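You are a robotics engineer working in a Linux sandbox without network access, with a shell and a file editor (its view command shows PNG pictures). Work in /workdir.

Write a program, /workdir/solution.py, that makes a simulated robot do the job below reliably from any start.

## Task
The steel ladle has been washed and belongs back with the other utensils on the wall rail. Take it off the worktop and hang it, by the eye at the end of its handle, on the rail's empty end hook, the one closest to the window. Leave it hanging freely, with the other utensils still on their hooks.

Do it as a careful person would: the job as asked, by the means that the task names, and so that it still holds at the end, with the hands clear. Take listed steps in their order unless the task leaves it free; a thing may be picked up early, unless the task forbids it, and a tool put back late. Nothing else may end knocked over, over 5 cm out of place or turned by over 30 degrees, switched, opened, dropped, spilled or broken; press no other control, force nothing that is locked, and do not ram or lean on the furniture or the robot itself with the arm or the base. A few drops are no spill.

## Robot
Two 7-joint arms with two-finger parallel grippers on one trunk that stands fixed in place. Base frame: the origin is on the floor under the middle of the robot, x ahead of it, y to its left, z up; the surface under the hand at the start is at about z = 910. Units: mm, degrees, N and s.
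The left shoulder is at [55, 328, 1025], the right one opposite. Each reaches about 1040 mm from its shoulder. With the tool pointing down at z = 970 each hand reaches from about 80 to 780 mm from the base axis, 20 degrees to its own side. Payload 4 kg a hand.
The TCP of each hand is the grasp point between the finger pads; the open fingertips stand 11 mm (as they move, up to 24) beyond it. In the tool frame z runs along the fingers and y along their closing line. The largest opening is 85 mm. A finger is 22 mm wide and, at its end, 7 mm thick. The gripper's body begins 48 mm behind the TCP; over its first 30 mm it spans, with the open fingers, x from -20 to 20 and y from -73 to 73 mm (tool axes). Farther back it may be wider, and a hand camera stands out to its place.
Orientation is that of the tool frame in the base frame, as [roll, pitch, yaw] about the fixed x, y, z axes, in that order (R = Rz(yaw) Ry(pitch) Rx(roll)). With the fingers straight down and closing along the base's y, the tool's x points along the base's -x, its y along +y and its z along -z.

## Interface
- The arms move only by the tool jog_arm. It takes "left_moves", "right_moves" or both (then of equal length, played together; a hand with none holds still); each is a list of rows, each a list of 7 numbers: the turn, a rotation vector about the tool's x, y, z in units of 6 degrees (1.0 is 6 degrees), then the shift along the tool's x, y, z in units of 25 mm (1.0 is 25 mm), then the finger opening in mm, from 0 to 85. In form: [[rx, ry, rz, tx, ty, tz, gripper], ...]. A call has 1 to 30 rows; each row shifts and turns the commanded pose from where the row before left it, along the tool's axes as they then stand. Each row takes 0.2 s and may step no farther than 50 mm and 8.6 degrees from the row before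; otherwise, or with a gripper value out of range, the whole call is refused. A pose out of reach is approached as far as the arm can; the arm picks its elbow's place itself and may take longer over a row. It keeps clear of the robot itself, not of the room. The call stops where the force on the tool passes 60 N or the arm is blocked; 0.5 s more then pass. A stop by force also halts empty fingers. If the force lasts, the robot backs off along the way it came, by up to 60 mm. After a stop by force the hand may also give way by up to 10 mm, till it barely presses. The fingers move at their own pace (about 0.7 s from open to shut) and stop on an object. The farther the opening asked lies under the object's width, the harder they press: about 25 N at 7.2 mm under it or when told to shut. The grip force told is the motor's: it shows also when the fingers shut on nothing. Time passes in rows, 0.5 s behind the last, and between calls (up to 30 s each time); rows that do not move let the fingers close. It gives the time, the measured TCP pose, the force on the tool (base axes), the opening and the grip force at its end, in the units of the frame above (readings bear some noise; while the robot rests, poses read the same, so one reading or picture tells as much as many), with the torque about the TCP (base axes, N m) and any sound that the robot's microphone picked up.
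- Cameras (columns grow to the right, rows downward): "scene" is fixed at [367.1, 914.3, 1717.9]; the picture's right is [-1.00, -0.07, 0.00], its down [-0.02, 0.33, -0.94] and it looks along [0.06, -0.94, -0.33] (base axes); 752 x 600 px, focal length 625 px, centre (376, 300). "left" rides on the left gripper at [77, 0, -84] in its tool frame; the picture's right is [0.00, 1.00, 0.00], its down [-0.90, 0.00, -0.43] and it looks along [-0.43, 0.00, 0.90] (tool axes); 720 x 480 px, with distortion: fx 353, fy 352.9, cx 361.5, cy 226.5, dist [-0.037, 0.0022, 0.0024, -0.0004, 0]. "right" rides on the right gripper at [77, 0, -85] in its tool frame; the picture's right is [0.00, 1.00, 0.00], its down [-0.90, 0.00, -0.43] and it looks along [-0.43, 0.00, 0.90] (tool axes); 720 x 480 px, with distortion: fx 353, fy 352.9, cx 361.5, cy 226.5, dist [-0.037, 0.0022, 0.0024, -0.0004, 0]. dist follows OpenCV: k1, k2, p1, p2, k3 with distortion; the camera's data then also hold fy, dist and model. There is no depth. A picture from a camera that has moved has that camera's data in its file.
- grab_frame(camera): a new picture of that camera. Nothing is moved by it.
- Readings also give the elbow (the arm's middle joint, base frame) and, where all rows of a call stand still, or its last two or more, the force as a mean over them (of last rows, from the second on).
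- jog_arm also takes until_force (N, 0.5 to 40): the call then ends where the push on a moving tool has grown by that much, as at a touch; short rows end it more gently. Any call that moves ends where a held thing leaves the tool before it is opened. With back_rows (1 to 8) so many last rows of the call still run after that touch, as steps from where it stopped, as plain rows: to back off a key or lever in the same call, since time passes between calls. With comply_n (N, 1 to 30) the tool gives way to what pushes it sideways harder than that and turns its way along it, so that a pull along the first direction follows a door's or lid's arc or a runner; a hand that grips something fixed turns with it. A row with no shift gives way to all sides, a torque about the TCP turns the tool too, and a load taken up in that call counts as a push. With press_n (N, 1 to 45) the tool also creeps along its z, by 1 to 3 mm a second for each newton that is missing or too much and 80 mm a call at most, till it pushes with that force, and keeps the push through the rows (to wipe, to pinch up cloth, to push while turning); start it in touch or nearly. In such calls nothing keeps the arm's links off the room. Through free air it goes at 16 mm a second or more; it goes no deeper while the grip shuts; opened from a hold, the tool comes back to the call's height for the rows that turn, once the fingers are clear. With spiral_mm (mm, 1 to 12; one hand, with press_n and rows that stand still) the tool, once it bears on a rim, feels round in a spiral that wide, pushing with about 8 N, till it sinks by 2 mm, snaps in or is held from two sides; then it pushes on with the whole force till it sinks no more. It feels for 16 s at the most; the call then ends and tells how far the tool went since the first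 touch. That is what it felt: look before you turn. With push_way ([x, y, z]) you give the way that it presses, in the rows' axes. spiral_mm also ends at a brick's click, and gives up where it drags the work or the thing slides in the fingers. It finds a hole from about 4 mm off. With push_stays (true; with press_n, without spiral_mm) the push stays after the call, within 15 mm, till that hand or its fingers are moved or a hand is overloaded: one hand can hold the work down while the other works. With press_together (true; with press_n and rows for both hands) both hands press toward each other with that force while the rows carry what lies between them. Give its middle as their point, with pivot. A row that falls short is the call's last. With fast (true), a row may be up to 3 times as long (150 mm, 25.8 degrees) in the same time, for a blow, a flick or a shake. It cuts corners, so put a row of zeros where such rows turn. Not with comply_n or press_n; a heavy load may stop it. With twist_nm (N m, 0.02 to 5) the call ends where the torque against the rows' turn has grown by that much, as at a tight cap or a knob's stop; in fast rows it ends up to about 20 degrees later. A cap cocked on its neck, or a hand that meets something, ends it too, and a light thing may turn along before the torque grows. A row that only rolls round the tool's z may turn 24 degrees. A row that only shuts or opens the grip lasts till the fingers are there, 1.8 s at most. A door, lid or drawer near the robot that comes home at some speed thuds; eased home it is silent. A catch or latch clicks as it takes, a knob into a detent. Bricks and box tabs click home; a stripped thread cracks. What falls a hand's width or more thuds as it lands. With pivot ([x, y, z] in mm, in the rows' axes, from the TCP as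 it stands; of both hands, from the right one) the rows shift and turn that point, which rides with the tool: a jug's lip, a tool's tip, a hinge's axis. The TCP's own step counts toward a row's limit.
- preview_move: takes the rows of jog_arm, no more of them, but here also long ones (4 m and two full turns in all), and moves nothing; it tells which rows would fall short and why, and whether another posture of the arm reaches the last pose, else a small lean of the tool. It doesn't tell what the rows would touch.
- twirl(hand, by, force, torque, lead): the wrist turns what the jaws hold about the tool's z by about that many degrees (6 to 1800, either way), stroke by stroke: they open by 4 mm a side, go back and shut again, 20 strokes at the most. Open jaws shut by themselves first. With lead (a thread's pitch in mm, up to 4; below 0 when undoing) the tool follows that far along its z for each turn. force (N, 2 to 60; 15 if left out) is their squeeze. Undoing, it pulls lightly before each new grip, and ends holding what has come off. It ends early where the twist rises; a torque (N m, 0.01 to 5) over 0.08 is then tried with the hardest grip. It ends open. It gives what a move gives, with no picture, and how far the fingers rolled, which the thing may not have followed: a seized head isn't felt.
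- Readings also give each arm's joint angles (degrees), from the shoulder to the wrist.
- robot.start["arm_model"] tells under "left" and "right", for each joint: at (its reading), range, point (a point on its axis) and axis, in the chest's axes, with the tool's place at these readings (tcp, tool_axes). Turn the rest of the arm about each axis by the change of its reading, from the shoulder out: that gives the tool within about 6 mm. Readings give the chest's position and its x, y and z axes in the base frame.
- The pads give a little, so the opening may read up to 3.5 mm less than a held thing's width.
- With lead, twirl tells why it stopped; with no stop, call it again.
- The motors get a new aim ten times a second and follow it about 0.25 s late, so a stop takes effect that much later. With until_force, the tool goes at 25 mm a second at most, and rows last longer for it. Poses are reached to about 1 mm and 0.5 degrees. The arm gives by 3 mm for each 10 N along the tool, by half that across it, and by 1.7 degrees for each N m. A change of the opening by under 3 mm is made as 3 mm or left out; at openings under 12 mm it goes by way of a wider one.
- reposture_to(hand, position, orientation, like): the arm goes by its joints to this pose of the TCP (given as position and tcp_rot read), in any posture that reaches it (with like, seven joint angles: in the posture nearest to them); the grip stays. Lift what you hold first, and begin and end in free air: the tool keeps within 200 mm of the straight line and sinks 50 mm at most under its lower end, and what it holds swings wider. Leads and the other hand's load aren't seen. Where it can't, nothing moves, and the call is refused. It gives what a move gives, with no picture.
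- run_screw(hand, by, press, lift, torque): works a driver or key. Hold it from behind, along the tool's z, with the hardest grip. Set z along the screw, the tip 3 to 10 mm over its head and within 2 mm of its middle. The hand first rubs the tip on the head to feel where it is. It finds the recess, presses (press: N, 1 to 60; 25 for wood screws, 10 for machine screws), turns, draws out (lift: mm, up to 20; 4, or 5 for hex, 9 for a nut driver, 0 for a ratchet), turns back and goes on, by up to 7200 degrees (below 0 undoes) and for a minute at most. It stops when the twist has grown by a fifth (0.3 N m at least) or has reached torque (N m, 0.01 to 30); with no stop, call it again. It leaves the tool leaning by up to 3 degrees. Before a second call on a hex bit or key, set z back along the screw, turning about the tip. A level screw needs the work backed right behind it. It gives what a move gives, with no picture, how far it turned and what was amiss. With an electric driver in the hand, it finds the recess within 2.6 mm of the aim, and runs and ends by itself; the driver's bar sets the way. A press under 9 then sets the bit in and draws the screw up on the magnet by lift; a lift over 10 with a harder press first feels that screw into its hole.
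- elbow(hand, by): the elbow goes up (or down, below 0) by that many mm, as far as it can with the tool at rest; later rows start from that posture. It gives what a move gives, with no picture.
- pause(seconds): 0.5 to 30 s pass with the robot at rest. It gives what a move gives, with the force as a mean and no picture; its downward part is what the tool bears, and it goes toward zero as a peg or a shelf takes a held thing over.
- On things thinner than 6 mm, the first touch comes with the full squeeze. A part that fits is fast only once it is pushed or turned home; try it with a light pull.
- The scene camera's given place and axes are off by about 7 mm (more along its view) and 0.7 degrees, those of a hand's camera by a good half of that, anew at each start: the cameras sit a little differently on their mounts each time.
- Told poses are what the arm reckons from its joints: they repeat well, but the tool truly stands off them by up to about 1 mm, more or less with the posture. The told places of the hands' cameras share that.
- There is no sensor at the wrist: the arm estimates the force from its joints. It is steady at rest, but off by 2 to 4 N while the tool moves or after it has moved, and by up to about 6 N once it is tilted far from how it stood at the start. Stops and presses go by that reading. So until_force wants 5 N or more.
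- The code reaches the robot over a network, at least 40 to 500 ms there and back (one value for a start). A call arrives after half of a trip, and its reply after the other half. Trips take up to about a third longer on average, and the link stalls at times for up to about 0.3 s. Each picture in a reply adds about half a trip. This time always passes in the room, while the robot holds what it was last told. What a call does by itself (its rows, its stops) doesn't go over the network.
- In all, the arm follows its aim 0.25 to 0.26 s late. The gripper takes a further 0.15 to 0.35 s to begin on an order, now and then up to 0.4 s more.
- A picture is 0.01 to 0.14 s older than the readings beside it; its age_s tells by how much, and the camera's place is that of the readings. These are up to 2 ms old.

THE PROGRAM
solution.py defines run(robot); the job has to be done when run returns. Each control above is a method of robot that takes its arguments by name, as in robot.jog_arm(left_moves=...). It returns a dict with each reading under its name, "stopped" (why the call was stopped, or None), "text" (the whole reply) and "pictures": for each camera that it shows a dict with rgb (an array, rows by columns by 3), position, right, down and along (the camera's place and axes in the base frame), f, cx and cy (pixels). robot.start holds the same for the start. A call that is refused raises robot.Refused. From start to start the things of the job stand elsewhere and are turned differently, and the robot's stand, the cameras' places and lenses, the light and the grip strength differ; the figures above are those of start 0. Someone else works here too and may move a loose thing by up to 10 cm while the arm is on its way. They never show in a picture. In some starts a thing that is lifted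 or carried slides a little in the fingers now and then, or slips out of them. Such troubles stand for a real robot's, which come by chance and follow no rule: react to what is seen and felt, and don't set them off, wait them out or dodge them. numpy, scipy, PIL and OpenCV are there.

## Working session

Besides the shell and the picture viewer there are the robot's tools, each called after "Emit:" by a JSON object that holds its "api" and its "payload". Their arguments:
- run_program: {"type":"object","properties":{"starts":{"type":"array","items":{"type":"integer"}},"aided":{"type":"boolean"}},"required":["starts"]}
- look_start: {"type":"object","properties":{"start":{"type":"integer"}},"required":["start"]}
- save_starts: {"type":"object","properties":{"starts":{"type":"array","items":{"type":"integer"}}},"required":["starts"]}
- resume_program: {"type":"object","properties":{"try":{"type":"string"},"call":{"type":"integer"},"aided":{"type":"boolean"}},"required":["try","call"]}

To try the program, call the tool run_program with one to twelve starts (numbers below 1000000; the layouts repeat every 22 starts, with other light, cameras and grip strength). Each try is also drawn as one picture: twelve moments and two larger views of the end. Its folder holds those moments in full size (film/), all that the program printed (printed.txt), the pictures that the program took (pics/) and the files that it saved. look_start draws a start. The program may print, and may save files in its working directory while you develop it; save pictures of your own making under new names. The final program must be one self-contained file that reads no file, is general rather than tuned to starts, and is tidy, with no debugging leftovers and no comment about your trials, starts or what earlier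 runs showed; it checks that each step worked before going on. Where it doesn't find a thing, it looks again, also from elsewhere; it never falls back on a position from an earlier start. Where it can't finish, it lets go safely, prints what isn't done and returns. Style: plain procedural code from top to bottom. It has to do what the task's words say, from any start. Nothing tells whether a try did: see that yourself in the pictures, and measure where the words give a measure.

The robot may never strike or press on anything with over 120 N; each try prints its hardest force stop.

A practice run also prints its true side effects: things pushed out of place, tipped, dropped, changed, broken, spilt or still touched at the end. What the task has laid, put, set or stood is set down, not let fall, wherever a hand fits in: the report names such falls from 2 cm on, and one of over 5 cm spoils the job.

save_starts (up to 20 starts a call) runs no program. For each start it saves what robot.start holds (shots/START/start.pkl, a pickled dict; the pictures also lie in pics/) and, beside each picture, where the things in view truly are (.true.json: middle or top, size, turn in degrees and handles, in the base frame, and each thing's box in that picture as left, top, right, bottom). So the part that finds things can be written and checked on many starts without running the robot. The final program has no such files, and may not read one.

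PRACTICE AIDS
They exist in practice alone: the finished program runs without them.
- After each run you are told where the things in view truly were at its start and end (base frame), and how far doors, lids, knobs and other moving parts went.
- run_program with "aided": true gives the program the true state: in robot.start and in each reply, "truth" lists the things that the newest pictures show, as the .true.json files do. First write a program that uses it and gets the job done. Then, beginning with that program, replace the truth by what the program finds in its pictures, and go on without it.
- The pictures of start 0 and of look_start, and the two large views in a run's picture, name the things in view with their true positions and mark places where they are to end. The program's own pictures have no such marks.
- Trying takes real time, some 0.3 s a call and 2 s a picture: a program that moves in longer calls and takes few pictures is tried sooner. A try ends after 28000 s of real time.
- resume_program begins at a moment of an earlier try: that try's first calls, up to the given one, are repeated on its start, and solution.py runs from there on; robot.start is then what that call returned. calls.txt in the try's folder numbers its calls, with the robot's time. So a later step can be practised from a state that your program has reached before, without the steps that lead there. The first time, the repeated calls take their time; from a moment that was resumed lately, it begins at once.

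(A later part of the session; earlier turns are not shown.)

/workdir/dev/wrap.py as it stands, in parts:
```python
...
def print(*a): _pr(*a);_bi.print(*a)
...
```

View /workdir/pics/b.png

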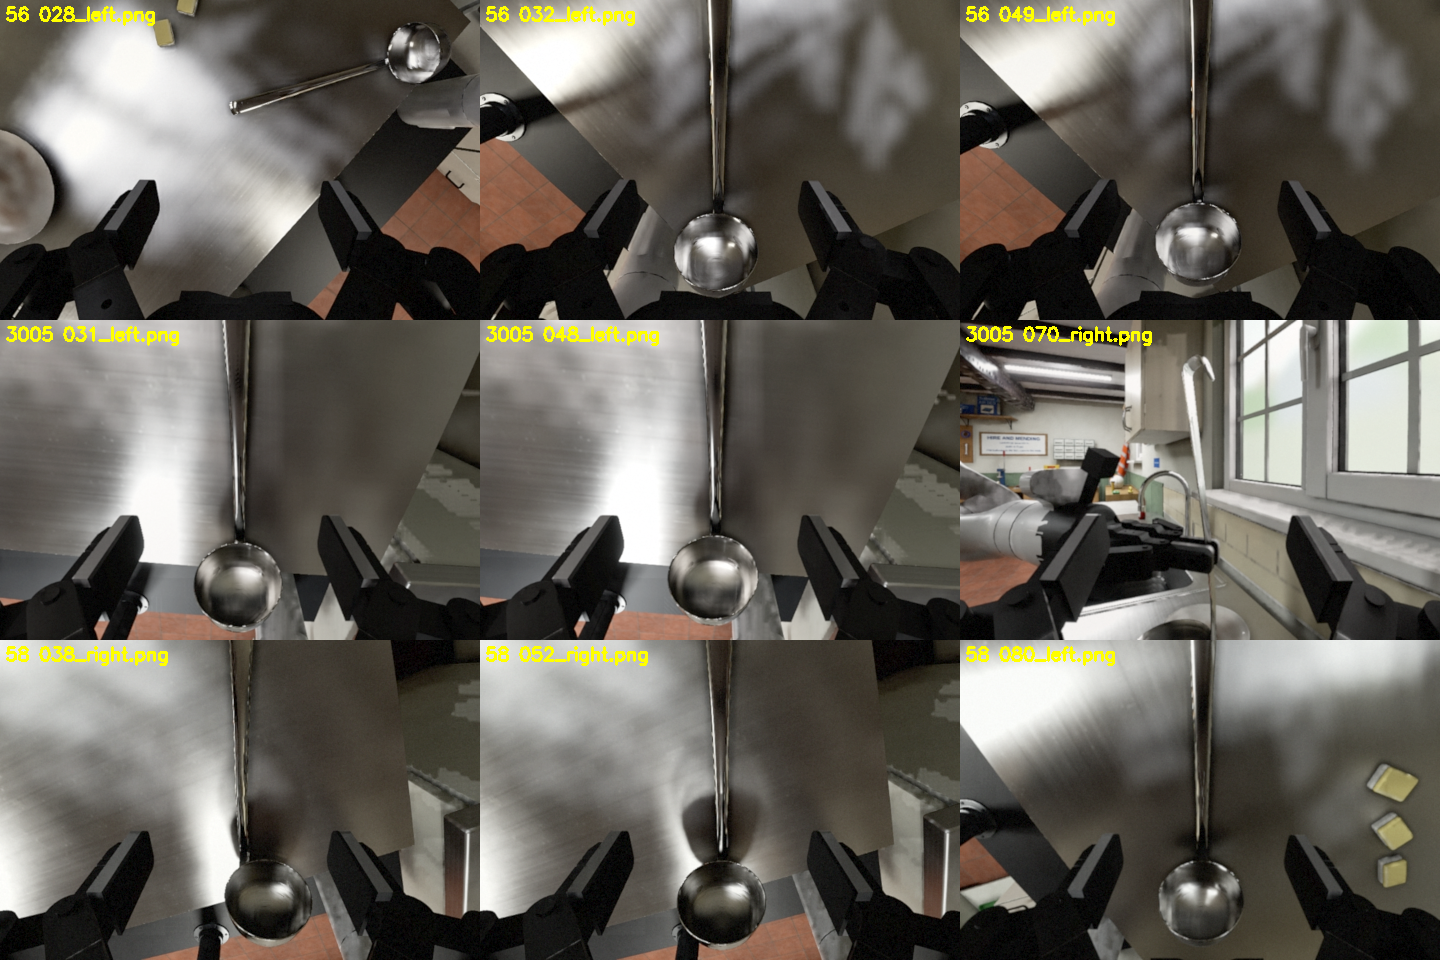

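Emit:
{"api": "run_program", "payload": {"starts": [66,68,69,70,71,72,73,74,75,76,78,80]}}

```text
start 66: the program ran to its end; ended at 167 s after 72 calls; force stops 0; side effects: none; picture: runs/024_start66/film.png
truly, at the start (base frame, mm): ladle middle [329.0, -74.0, 954.0], turned 2.0 degrees; left utensil rail hook top [792.0, -430.0, 1555.0], turned -90.0 degrees; dishwasher tablet middle [530.0, -191.0, 917.0], turned 90.0 degrees; greasy plate middle [600.0, 300.0, 920.0], turned 90.0 degrees; dishwasher tablet middle [530.0, -131.0, 917.0], turned 115.0 degrees; dishwasher tablet middle [530.0, -71.0, 917.0], turned 140.0 degrees; top kitchen sink unit drawer middle [416.0, -48.0, 786.0], slid to 0.0 (shut 0.0, open 475.0)
truly, at the end (base frame, mm): ladle middle [792.0, -412.0, 1405.0], turned -93.0 degrees; left utensil rail hook top [792.0, -430.0, 1555.0], turned -90.0 degrees; whisk middle [793.0, -537.0, 1412.0], turned 92.0 degrees; greasy plate middle [600.0, 300.0, 920.0], turned 90.0 degrees; slotted spoon middle [792.0, -730.0, 1397.0], turned 173.0 degrees
truly, parts that move: top kitchen sink unit drawer slides from 0 (shut) to 475 (open) mm: 0 at the start, 0 to 0 on the way, 0 at the end; kitchen window handle turns from 0 (shut) to 90 (open) degrees: 0 at the start, 0 to 0 on the way, 0 at the end
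Done: the ladle hangs on the end hook.

start 68: the program ran to its end; ended at 167 s after 73 calls; force stops 0; side effects: none; picture: runs/024_start68/film.png
truly, at the start (base frame, mm): ladle middle [291.0, -232.0, 954.0], turned -26.0 degrees; left utensil rail hook top [792.0, -430.0, 1555.0], turned -90.0 degrees; dishwasher tablet middle [530.0, -191.0, 917.0], turned 90.0 degrees; greasy plate middle [600.0, 300.0, 920.0], turned 90.0 degrees; dishwasher tablet middle [530.0, -131.0, 917.0], turned 115.0 degrees; dishwasher tablet middle [530.0, -71.0, 917.0], turned 140.0 degrees; top kitchen sink unit drawer middle [416.0, -48.0, 786.0], slid to 0.0 (shut 0.0, open 475.0)
truly, at the end (base frame, mm): ladle middle [798.0, -413.0, 1405.0], turned -73.0 degrees; left utensil rail hook top [792.0, -430.0, 1555.0], turned -90.0 degrees; whisk middle [793.0, -537.0, 1412.0], turned 92.0 degrees; greasy plate middle [600.0, 300.0, 920.0], turned 90.0 degrees; slotted spoon middle [792.0, -730.0, 1397.0], turned 173.0 degrees
truly, parts that move: top kitchen sink unit drawer slides from 0 (shut) to 475 (open) mm: 0 at the start, 0 to 0 on the way, 0 at the end; second kitchen sink unit drawer slides from 0 (shut) to 475 (open) mm: 0 at the start, 0 to 0 on the way, 0 at the end; kitchen window handle turns from 0 (shut) to 90 (open) degrees: 0 at the start, 0 to 0 on the way, 0 at the end
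Done: the ladle hangs on the end hook.

start 69: the program ran to its end; ended at 212 s after 93 calls; force stops 0; side effects: none; picture: runs/024_start69/film.png
truly, at the start (base frame, mm): ladle middle [398.0, -115.0, 954.0], turned 79.0 degrees; left utensil rail hook top [792.0, -430.0, 1555.0], turned -90.0 degrees; dishwasher tablet middle [530.0, -191.0, 917.0], turned 90.0 degrees; greasy plate middle [600.0, 300.0, 920.0], turned 90.0 degrees; dishwasher tablet middle [530.0, -131.0, 917.0], turned 115.0 degrees; dishwasher tablet middle [530.0, -71.0, 917.0], turned 140.0 degrees
truly, at the end (base frame, mm): ladle middle [793.0, -412.0, 1405.0], turned -88.0 degrees; left utensil rail hook top [792.0, -430.0, 1555.0], turned -90.0 degrees; whisk middle [793.0, -537.0, 1412.0], turned 92.0 degrees; slotted spoon middle [792.0, -730.0, 1397.0], turned 173.0 degrees
truly, parts that move: kitchen window handle turns from 0 (shut) to 90 (open) degrees: 0 at the start, 0 to 0 on the way, 0 at the end
Done: the ladle hangs on the end hook.

start 70: the program ran to its end; ended at 137 s after 69 calls; force stops 0; side effects: none; picture: runs/024_start70/film.png
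truly, at the start (base frame, mm): ladle middle [269.0, 83.0, 954.0], turned 96.0 degrees; left utensil rail hook top [842.0, -430.0, 1555.0], turned -90.0 degrees; dishwasher tablet middle [580.0, -191.0, 917.0], turned 90.0 degrees; greasy plate middle [650.0, 300.0, 920.0], turned 90.0 degrees; dishwasher tablet middle [580.0, -131.0, 917.0], turned 115.0 degrees; dishwasher tablet middle [580.0, -71.0, 917.0], turned 140.0 degrees
truly, at the end (base frame, mm): ladle middle [842.0, -411.0, 1405.0], turned -92.0 degrees; left utensil rail hook top [842.0, -430.0, 1555.0], turned -90.0 degrees; whisk middle [843.0, -537.0, 1412.0], turned 92.0 degrees; greasy plate middle [650.0, 300.0, 920.0], turned 90.0 degrees; slotted spoon middle [842.0, -730.0, 1397.0], turned 173.0 degrees
truly, parts that move: top kitchen sink unit drawer slides from 0 (shut) to 475 (open) mm: 0 at the start, 0 to 0 on the way, 0 at the end; kitchen window handle turns from 0 (shut) to 90 (open) degrees: 0 at the start, 0 to 0 on the way, 0 at the end
Done: the ladle hangs on the end hook.

start 71: the program ran to its end; ended at 161 s after 80 calls; force stops 0; side effects: none; picture: runs/024_start71/film.png
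truly, at the start (base frame, mm): ladle middle [301.0, 27.0, 954.0], turned 76.0 degrees; left utensil rail hook top [792.0, -430.0, 1555.0], turned -90.0 degrees; dishwasher tablet middle [530.0, -191.0, 917.0], turned 90.0 degrees; greasy plate middle [600.0, 300.0, 920.0], turned 90.0 degrees; dishwasher tablet middle [530.0, -131.0, 917.0], turned 115.0 degrees; dishwasher tablet middle [530.0, -71.0, 917.0], turned 140.0 degrees; top kitchen sink unit drawer middle [416.0, -48.0, 786.0], slid to 0.0 (shut 0.0, open 475.0)
truly, at the end (base frame, mm): ladle middle [797.0, -413.0, 1405.0], turned -74.0 degrees; left utensil rail hook top [792.0, -430.0, 1555.0], turned -90.0 degrees; whisk middle [793.0, -537.0, 1412.0], turned 92.0 degrees; greasy plate middle [600.0, 300.0, 920.0], turned 90.0 degrees; slotted spoon middle [792.0, -730.0, 1397.0], turned 173.0 degrees
truly, parts that move: top kitchen sink unit drawer slides from 0 (shut) to 475 (open) mm: 0 at the start, 0 to 0 on the way, 0 at the end; kitchen window handle turns from 0 (shut) to 90 (open) degrees: 0 at the start, 0 to 0 on the way, 0 at the end
Done: the ladle hangs on the end hook.

start 72: the program ran to its end; ended at 216 s after 96 calls; force stops 0; side effects: none; picture: runs/024_start72/film.png
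truly, at the start (base frame, mm): ladle middle [286.0, 12.0, 949.0], turned -19.0 degrees; left utensil rail hook top [792.0, -430.0, 1555.0], turned -90.0 degrees; dishwasher tablet middle [530.0, -191.0, 917.0], turned 90.0 degrees; greasy plate middle [600.0, 300.0, 920.0], turned 90.0 degrees; dishwasher tablet middle [530.0, -131.0, 917.0], turned 115.0 degrees; dishwasher tablet middle [530.0, -71.0, 917.0], turned 140.0 degrees; top kitchen sink unit drawer middle [416.0, -48.0, 786.0], slid to 0.0 (shut 0.0, open 475.0)
truly, at the end (base frame, mm): ladle middle [796.0, -411.0, 1405.0], turned -76.0 degrees; left utensil rail hook top [792.0, -430.0, 1555.0], turned -90.0 degrees; whisk middle [793.0, -537.0, 1412.0], turned 92.0 degrees; greasy plate middle [600.0, 300.0, 920.0], turned 90.0 degrees; slotted spoon middle [792.0, -730.0, 1397.0], turned 173.0 degrees
truly, parts that move: top kitchen sink unit drawer slides from 0 (shut) to 475 (open) mm: 0 at the start, 0 to 0 on the way, 0 at the end; second kitchen sink unit drawer slides from 0 (shut) to 475 (open) mm: 0 at the start, 0 to 0 on the way, 0 at the end; kitchen window handle turns from 0 (shut) to 90 (open) degrees: 0 at the start, 0 to 0 on the way, 0 at the end
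Done: the ladle hangs on the end hook.

start 73: the program ran to its end; ended at 136 s after 68 calls; force stops 0; side effects: none; picture: runs/024_start73/film.png
truly, at the start (base frame, mm): ladle middle [317.0, -284.0, 954.0], turned 56.0 degrees; left utensil rail hook top [792.0, -480.0, 1555.0], turned -90.0 degrees; dishwasher tablet middle [530.0, -241.0, 917.0], turned 90.0 degrees; dishwasher tablet middle [530.0, -181.0, 917.0], turned 115.0 degrees; greasy plate middle [600.0, 250.0, 920.0], turned 90.0 degrees; dishwasher tablet middle [530.0, -121.0, 917.0], turned 140.0 degrees; top kitchen sink unit drawer middle [416.0, -98.0, 786.0], slid to 0.0 (shut 0.0, open 475.0)
truly, at the end (base frame, mm): ladle middle [793.0, -461.0, 1405.0], turned -90.0 degrees; left utensil rail hook top [792.0, -480.0, 1555.0], turned -90.0 degrees; whisk middle [793.0, -587.0, 1412.0], turned 92.0 degrees; greasy plate middle [600.0, 250.0, 920.0], turned 90.0 degrees; slotted spoon middle [792.0, -780.0, 1397.0], turned 173.0 degrees
truly, parts that move: top kitchen sink unit drawer slides from 0 (shut) to 475 (open) mm: 0 at the start, 0 to 0 on the way, 0 at the end; second kitchen sink unit drawer slides from 0 (shut) to 475 (open) mm: 0 at the start, 0 to 0 on the way, 0 at the end; kitchen window handle turns from 0 (shut) to 90 (open) degrees: 0 at the start, 0 to 0 on the way, 0 at the end; tap spout turns from 0 (shut) to 60 (open) degrees: 0 at the start, 0 to 0 on the way, 0 at the end
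Done: the ladle hangs on the end hook.

start 74: the program ran to its end; ended at 152 s after 73 calls; force stops 0; side effects: none; picture: runs/024_start74/film.png
truly, at the start (base frame, mm): ladle middle [310.0, 28.0, 954.0], turned -98.0 degrees; left utensil rail hook top [842.0, -430.0, 1555.0], turned -90.0 degrees; dishwasher tablet middle [580.0, -191.0, 917.0], turned 90.0 degrees; greasy plate middle [650.0, 300.0, 920.0], turned 90.0 degrees; dishwasher tablet middle [580.0, -131.0, 917.0], turned 115.0 degrees; dishwasher tablet middle [580.0, -71.0, 917.0], turned 140.0 degrees
truly, at the end (base frame, mm): ladle middle [844.0, -412.0, 1405.0], turned -86.0 degrees; left utensil rail hook top [842.0, -430.0, 1555.0], turned -90.0 degrees; whisk middle [843.0, -537.0, 1412.0], turned 92.0 degrees; greasy plate middle [650.0, 300.0, 920.0], turned 90.0 degrees; slotted spoon middle [842.0, -730.0, 1397.0], turned 173.0 degrees
truly, parts that move: top kitchen sink unit drawer slides from 0 (shut) to 475 (open) mm: 0 at the start, 0 to 0 on the way, 0 at the end; second kitchen sink unit drawer slides from 0 (shut) to 475 (open) mm: 0 at the start, 0 to 0 on the way, 0 at the end; kitchen window handle turns from 0 (shut) to 90 (open) degrees: 0 at the start, 0 to 0 on the way, 0 at the end
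Done: the ladle hangs on the end hook.

start 75: the program ran to its end; ended at 157 s after 73 calls; force stops 0; side effects: none; picture: runs/024_start75/film.png
truly, at the start (base frame, mm): ladle middle [372.0, -197.0, 954.0], turned 6.0 degrees; left utensil rail hook top [842.0, -430.0, 1555.0], turned -90.0 degrees; dishwasher tablet middle [580.0, -191.0, 917.0], turned 90.0 degrees; greasy plate middle [650.0, 300.0, 920.0], turned 90.0 degrees; dishwasher tablet middle [580.0, -131.0, 917.0], turned 115.0 degrees; dishwasher tablet middle [580.0, -71.0, 917.0], turned 140.0 degrees
truly, at the end (base frame, mm): ladle middle [848.0, -412.0, 1405.0], turned -70.0 degrees; left utensil rail hook top [842.0, -430.0, 1555.0], turned -90.0 degrees; whisk middle [843.0, -537.0, 1412.0], turned 92.0 degrees; greasy plate middle [650.0, 300.0, 920.0], turned 90.0 degrees; slotted spoon middle [842.0, -730.0, 1397.0], turned 173.0 degrees
truly, parts that move: top kitchen sink unit drawer slides from 0 (shut) to 475 (open) mm: 0 at the start, 0 to 0 on the way, 0 at the end; second kitchen sink unit drawer slides from 0 (shut) to 475 (open) mm: 0 at the start, 0 to 0 on the way, 0 at the end; kitchen window handle turns from 0 (shut) to 90 (open) degrees: 0 at the start, 0 to 0 on the way, 0 at the end
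Done: the ladle hangs on the end hook.

start 76: the program ran to its end; ended at 204 s after 96 calls; force stops 0; side effects: none; picture: runs/024_start76/film.png
truly, at the start (base frame, mm): ladle middle [254.0, 9.0, 954.0], turned -94.0 degrees; left utensil rail hook top [792.0, -480.0, 1555.0], turned -90.0 degrees; dishwasher tablet middle [530.0, -241.0, 917.0], turned 90.0 degrees; dishwasher tablet middle [530.0, -181.0, 917.0], turned 115.0 degrees; greasy plate middle [600.0, 250.0, 920.0], turned 90.0 degrees; dishwasher tablet middle [530.0, -121.0, 917.0], turned 140.0 degrees; top kitchen sink unit drawer middle [416.0, -98.0, 786.0], slid to 0.0 (shut 0.0, open 475.0)
truly, at the end (base frame, mm): ladle middle [797.0, -462.0, 1405.0], turned -75.0 degrees; left utensil rail hook top [792.0, -480.0, 1555.0], turned -90.0 degrees; whisk middle [793.0, -587.0, 1412.0], turned 92.0 degrees; greasy plate middle [600.0, 250.0, 920.0], turned 90.0 degrees; slotted spoon middle [792.0, -780.0, 1397.0], turned 173.0 degrees
truly, parts that move: top kitchen sink unit drawer slides from 0 (shut) to 475 (open) mm: 0 at the start, 0 to 0 on the way, 0 at the end; second kitchen sink unit drawer slides from 0 (shut) to 475 (open) mm: 0 at the start, 0 to 0 on the way, 0 at the end; kitchen window handle turns from 0 (shut) to 90 (open) degrees: 0 at the start, 0 to 0 on the way, 0 at the end; tap spout turns from 0 (shut) to 60 (open) degrees: 0 at the start, 0 to 0 on the way, 0 at the end
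Done: the ladle hangs on the end hook.

start 78: the program ran to its end; ended at 146 s after 72 calls; force stops 0; side effects: none; picture: runs/024_start78/film.png
truly, at the start (base frame, mm): ladle middle [291.0, -172.0, 954.0], turned -124.0 degrees; left utensil rail hook top [792.0, -430.0, 1555.0], turned -90.0 degrees; dishwasher tablet middle [530.0, -191.0, 917.0], turned 90.0 degrees; greasy plate middle [600.0, 300.0, 920.0], turned 90.0 degrees; dishwasher tablet middle [530.0, -131.0, 917.0], turned 115.0 degrees; dishwasher tablet middle [530.0, -71.0, 917.0], turned 140.0 degrees; top kitchen sink unit drawer middle [416.0, -48.0, 786.0], slid to 0.0 (shut 0.0, open 475.0)
truly, at the end (base frame, mm): ladle middle [797.0, -412.0, 1405.0], turned -72.0 degrees; left utensil rail hook top [792.0, -430.0, 1555.0], turned -90.0 degrees; whisk middle [793.0, -537.0, 1412.0], turned 92.0 degrees; greasy plate middle [600.0, 300.0, 920.0], turned 90.0 degrees; slotted spoon middle [792.0, -730.0, 1397.0], turned 173.0 degrees
truly, parts that move: top kitchen sink unit drawer slides from 0 (shut) to 475 (open) mm: 0 at the start, 0 to 0 on the way, 0 at the end; kitchen window handle turns from 0 (shut) to 90 (open) degrees: 0 at the start, 0 to 0 on the way, 0 at the end
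Done: the ladle hangs on the end hook.

start 80: the program ran to its end; ended at 139 s after 69 calls; force stops 0; side effects: none; picture: runs/024_start80/film.png
truly, at the start (base frame, mm): ladle middle [338.0, -206.0, 954.0], turned 161.0 degrees; left utensil rail hook top [842.0, -430.0, 1555.0], turned -90.0 degrees; dishwasher tablet middle [580.0, -191.0, 917.0], turned 90.0 degrees; greasy plate middle [650.0, 300.0, 920.0], turned 90.0 degrees; dishwasher tablet middle [580.0, -131.0, 917.0], turned 115.0 degrees; dishwasher tablet middle [580.0, -71.0, 917.0], turned 140.0 degrees
truly, at the end (base frame, mm): ladle middle [845.0, -412.0, 1405.0], turned -80.0 degrees; left utensil rail hook top [842.0, -430.0, 1555.0], turned -90.0 degrees; whisk middle [843.0, -537.0, 1412.0], turned 92.0 degrees; slotted spoon middle [842.0, -730.0, 1397.0], turned 173.0 degrees
truly, parts that move: kitchen window handle turns from 0 (shut) to 90 (open) degrees: 0 at the start, 0 to 0 on the way, 0 at the end
Done: the ladle hangs on the end hook.
```

```bash
cd /workdir && python3 - <<'E'
import glob,itertools,cv2,numpy as np
S=[66,68,69,70,71,72,73,74,75,76,78,80]
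ims=[]
for s in S:
    L=[l.split() for l in open(f'runs/024_start{s}/calls.txt') if l[0].isdigit()]
    seq=[{'jog_arm':'j','reposture_to':'r','grab_frame':'P'}[l[3]] for l in L]
    print(s,' '.join(k+(str(n) if n>1 else '') for k,n in((k,len(list(g))) for k,g in itertools.groupby(seq)))[30:])
    if len(L)>78:
        print('   ',' '.join(f"{q}{float(l[1])-float(p[1]):.1f}" for q,p,l in zip(seq[22:],L[21:],L[22:-25])))
    im=cv2.imread(f'runs/024_start{s}/film.png')[600:1000,660:1260]
    im=(255*(im/255.)**0.7).astype(np.uint8)[:,240:560].copy()
    cv2.putText(im,str(s),(5,390),0,0.8,(0,255,255),2);ims.append(im)
cv2.imwrite('pics/ends.png',np.vstack([np.hstack(ims[i:i+4]) for i in(0,4,8)]))
E
cmp solution.py runs/024_start80/solution.py && cmp solution.py runs/023_start56/solution.py && echo same; grep -nE 'open\(|pickle|truth|import ' solution.py; grep -n '#' solution.py | grep -v -- '-----'
```

```text
66 P r2 P r j6 r9 P r P j3 P j3 P2 r5 P j9 r P r P
68 P r P r2 P r j6 r8 P r P j3 P j3 P2 r5 P j9 r P r P
69 P r P r P r j7 r P r j9 r P r j6 r7 P r P j3 P j3 P2 r5 P j9 r P r P
    P0.3 r4.5 P0.3 r3.7 j2.4 j3.4 j2.5 j3.3 j1.5 j2.0 j2.0 r1.4 P0.3 r3.7 j2.2 j3.5 j4.7 j1.0 j2.0 j1.5 j1.9 j2.0 j2.0 r1.7 P0.3 r3.3 j2.1 j3.4 j4.5 j1.0 j2.0 j2.5 r4.1 r3.2 r3.6 r3.7 r3.0 r2.1 r1.9 P0.3 r2.7 P0.5 j2.0 j2.8 j2.1
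70 P r P r j6 r7 P r P j3 P j3 P2 r5 P j9 r P r P
71 P r P r P r j6 r7 P r P j3 P j3 P2 r5 P j8 P j9 r P r P
    P0.1 r3.1 P0.1 r3.1 j2.0 j3.2 j4.5 j0.8 j1.7 j2.4 r2.9 r3.1 r3.2 r3.5 r2.8 r1.6 r1.5 P0.1 r2.4 P0.1 j1.6 j2.6 j2.0 P0.0 j2.2 j1.1 j2.5 P0.1 P0.2 r4.0 r3.7 r3.3
72 P r2 P r j6 r j3 r P r P r j7 r P r j6 r8 P r P j3 P j3 P2 r5 P j9 r P r P
    r4.6 P0.3 r3.3 j2.1 j3.4 j3.7 j1.0 j1.8 j2.3 r1.8 j1.7 j2.0 j1.9 r2.2 P0.3 r3.8 P0.3 r3.6 j2.3 j3.4 j2.4 j1.8 j1.3 j2.0 j2.0 r1.4 P0.2 r3.4 j2.0 j3.3 j4.6 j0.9 j1.8 j2.3 r4.4 r4.4 r3.1 r4.3 r4.4 r2.9 r2.0 r2.0 P0.2 r2.6 P0.3 j1.9 j2.8 j2.0
73 P r P r j6 r7 P r P j3 P j3 P2 r5 P j9 r P r P
74 P r2 P r P r j6 r8 P r P j3 P j3 P2 r5 P j9 r P r P
75 P r P r2 P r j6 r8 P r P j3 P j3 P2 r5 P j9 r P r P
76 P r2 P r j9 r P r P r j9 r P r j6 r8 P r P j3 P j3 P2 r5 P j9 r P r P
    P0.1 r3.0 j1.8 j3.2 j5.1 j0.8 j1.6 j2.5 j1.6 j1.8 j1.8 r2.0 P0.1 r3.2 P0.1 r3.3 j2.0 j3.2 j5.1 j0.8 j1.8 j1.2 j1.6 j1.8 j1.8 r1.4 P0.1 r2.8 j2.0 j3.2 j4.6 j0.8 j1.8 j2.2 r4.7 r4.5 r3.0 r3.3 r3.5 r2.8 r1.6 r1.6 P0.1 r2.4 P0.1 j1.6 j2.8 j2.2
78 P r2 P r j6 r8 P r P j3 P j3 P2 r5 P j9 r P r P
80 P r P r j6 r7 P r P j3 P j3 P2 r5 P j9 r P r P
same
8:import cv2
9:import numpy as np
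10:from scipy.spatial.transform import Rotation
16:FINGERTIP = 24.0                          # beyond the TCP, at narrow openings
18:# The ladle's frame: x along the handle from the eye to the bowl, y across it, z to the bowl's side.
19:# The handle from the tip of its curl on: x, y, z, half width, half thickness.
29:EYE = np.array([1.5, 0, -14.2])           # where the inside of the curl rests on a hook
30:UPRIGHT = np.column_stack([-Z, -X, Y])    # its axes at the hook, with the bowl toward the window
31:HANG_LEAN = 12.0                          # of the handle, with the weight right under the eye
32:PICK_AT = 172.0                           # along the handle
35:TAKE_TILT = 24.0                          # the right hand points upward, to reach the rail
37:# A hook's frame: the base's axes, at the middle of the wire in the bottom of its U.
46:CAMERA_AT = np.array([77.0, 0, -84.5])    # in the tool's frame
48:# The part of a hand camera's picture that the open gripper may cover.
467:    # Seen edge on, the rim is a mere line that counts only together with the bottom.
623:        # The fingertips feel for the worktop. A touch higher up means that they have landed on something.
725:    # The U is hardly longer than the eye is wide. So the eye goes on till the hook's shank stops it
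726:    # or swivels it between the pads, and comes down along the shank.
732:            break  # The fingers have slid too near the eye to pass under the hook.
785:        # A step failed, or the right hand has fetched the ladle from beyond the left one's reach.
```

View /workdir/pics/ends.png

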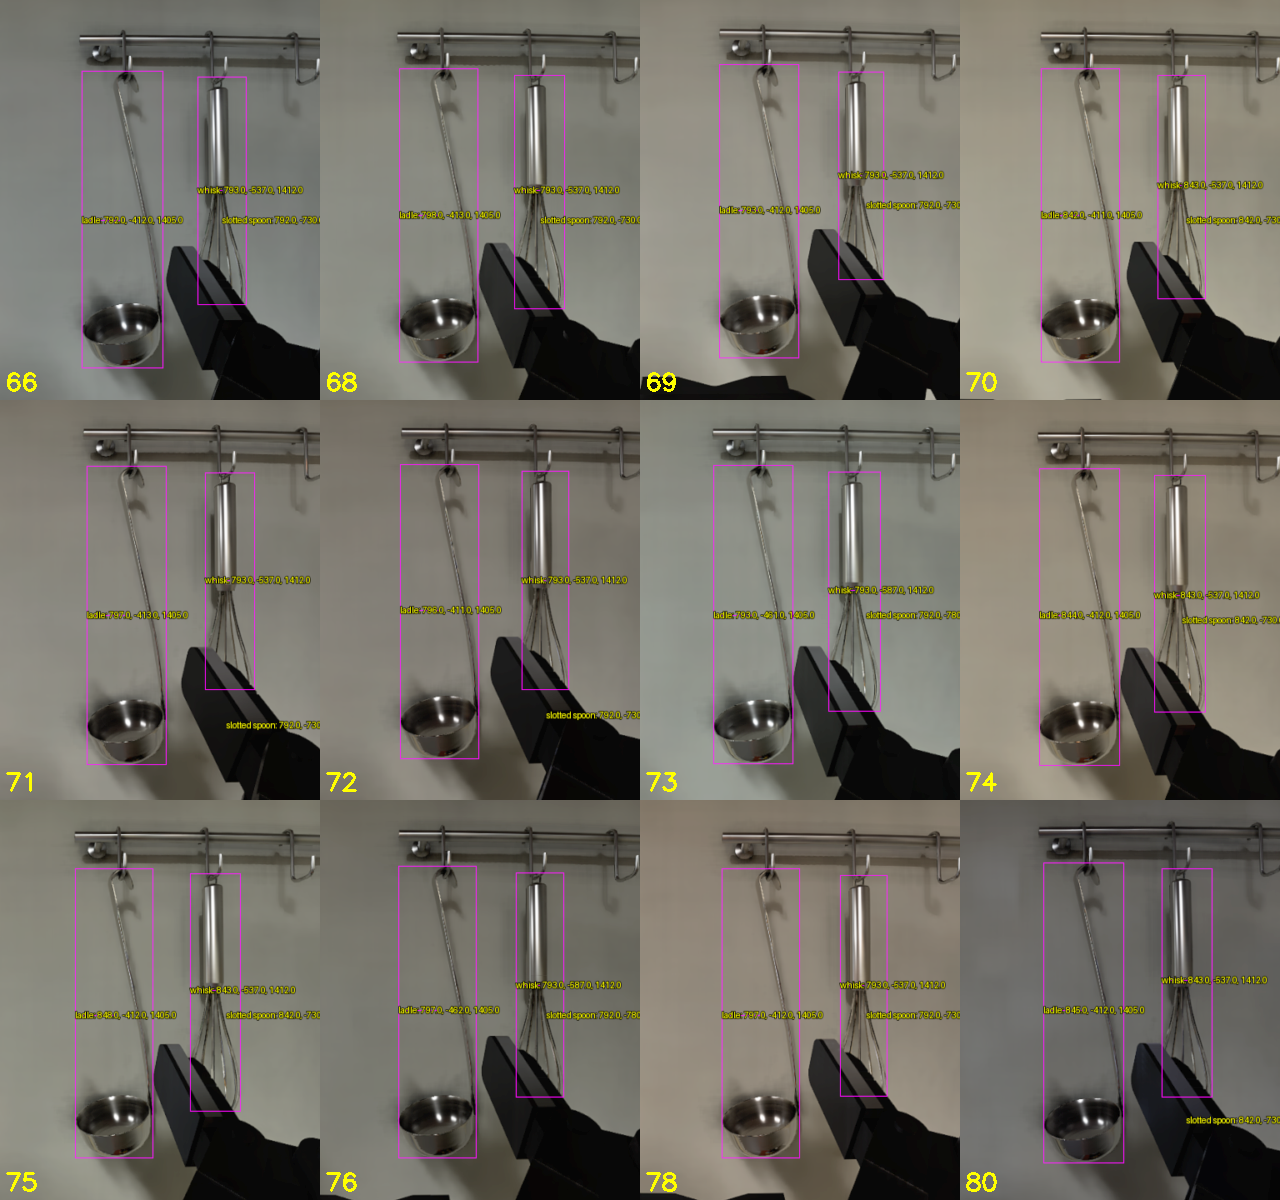

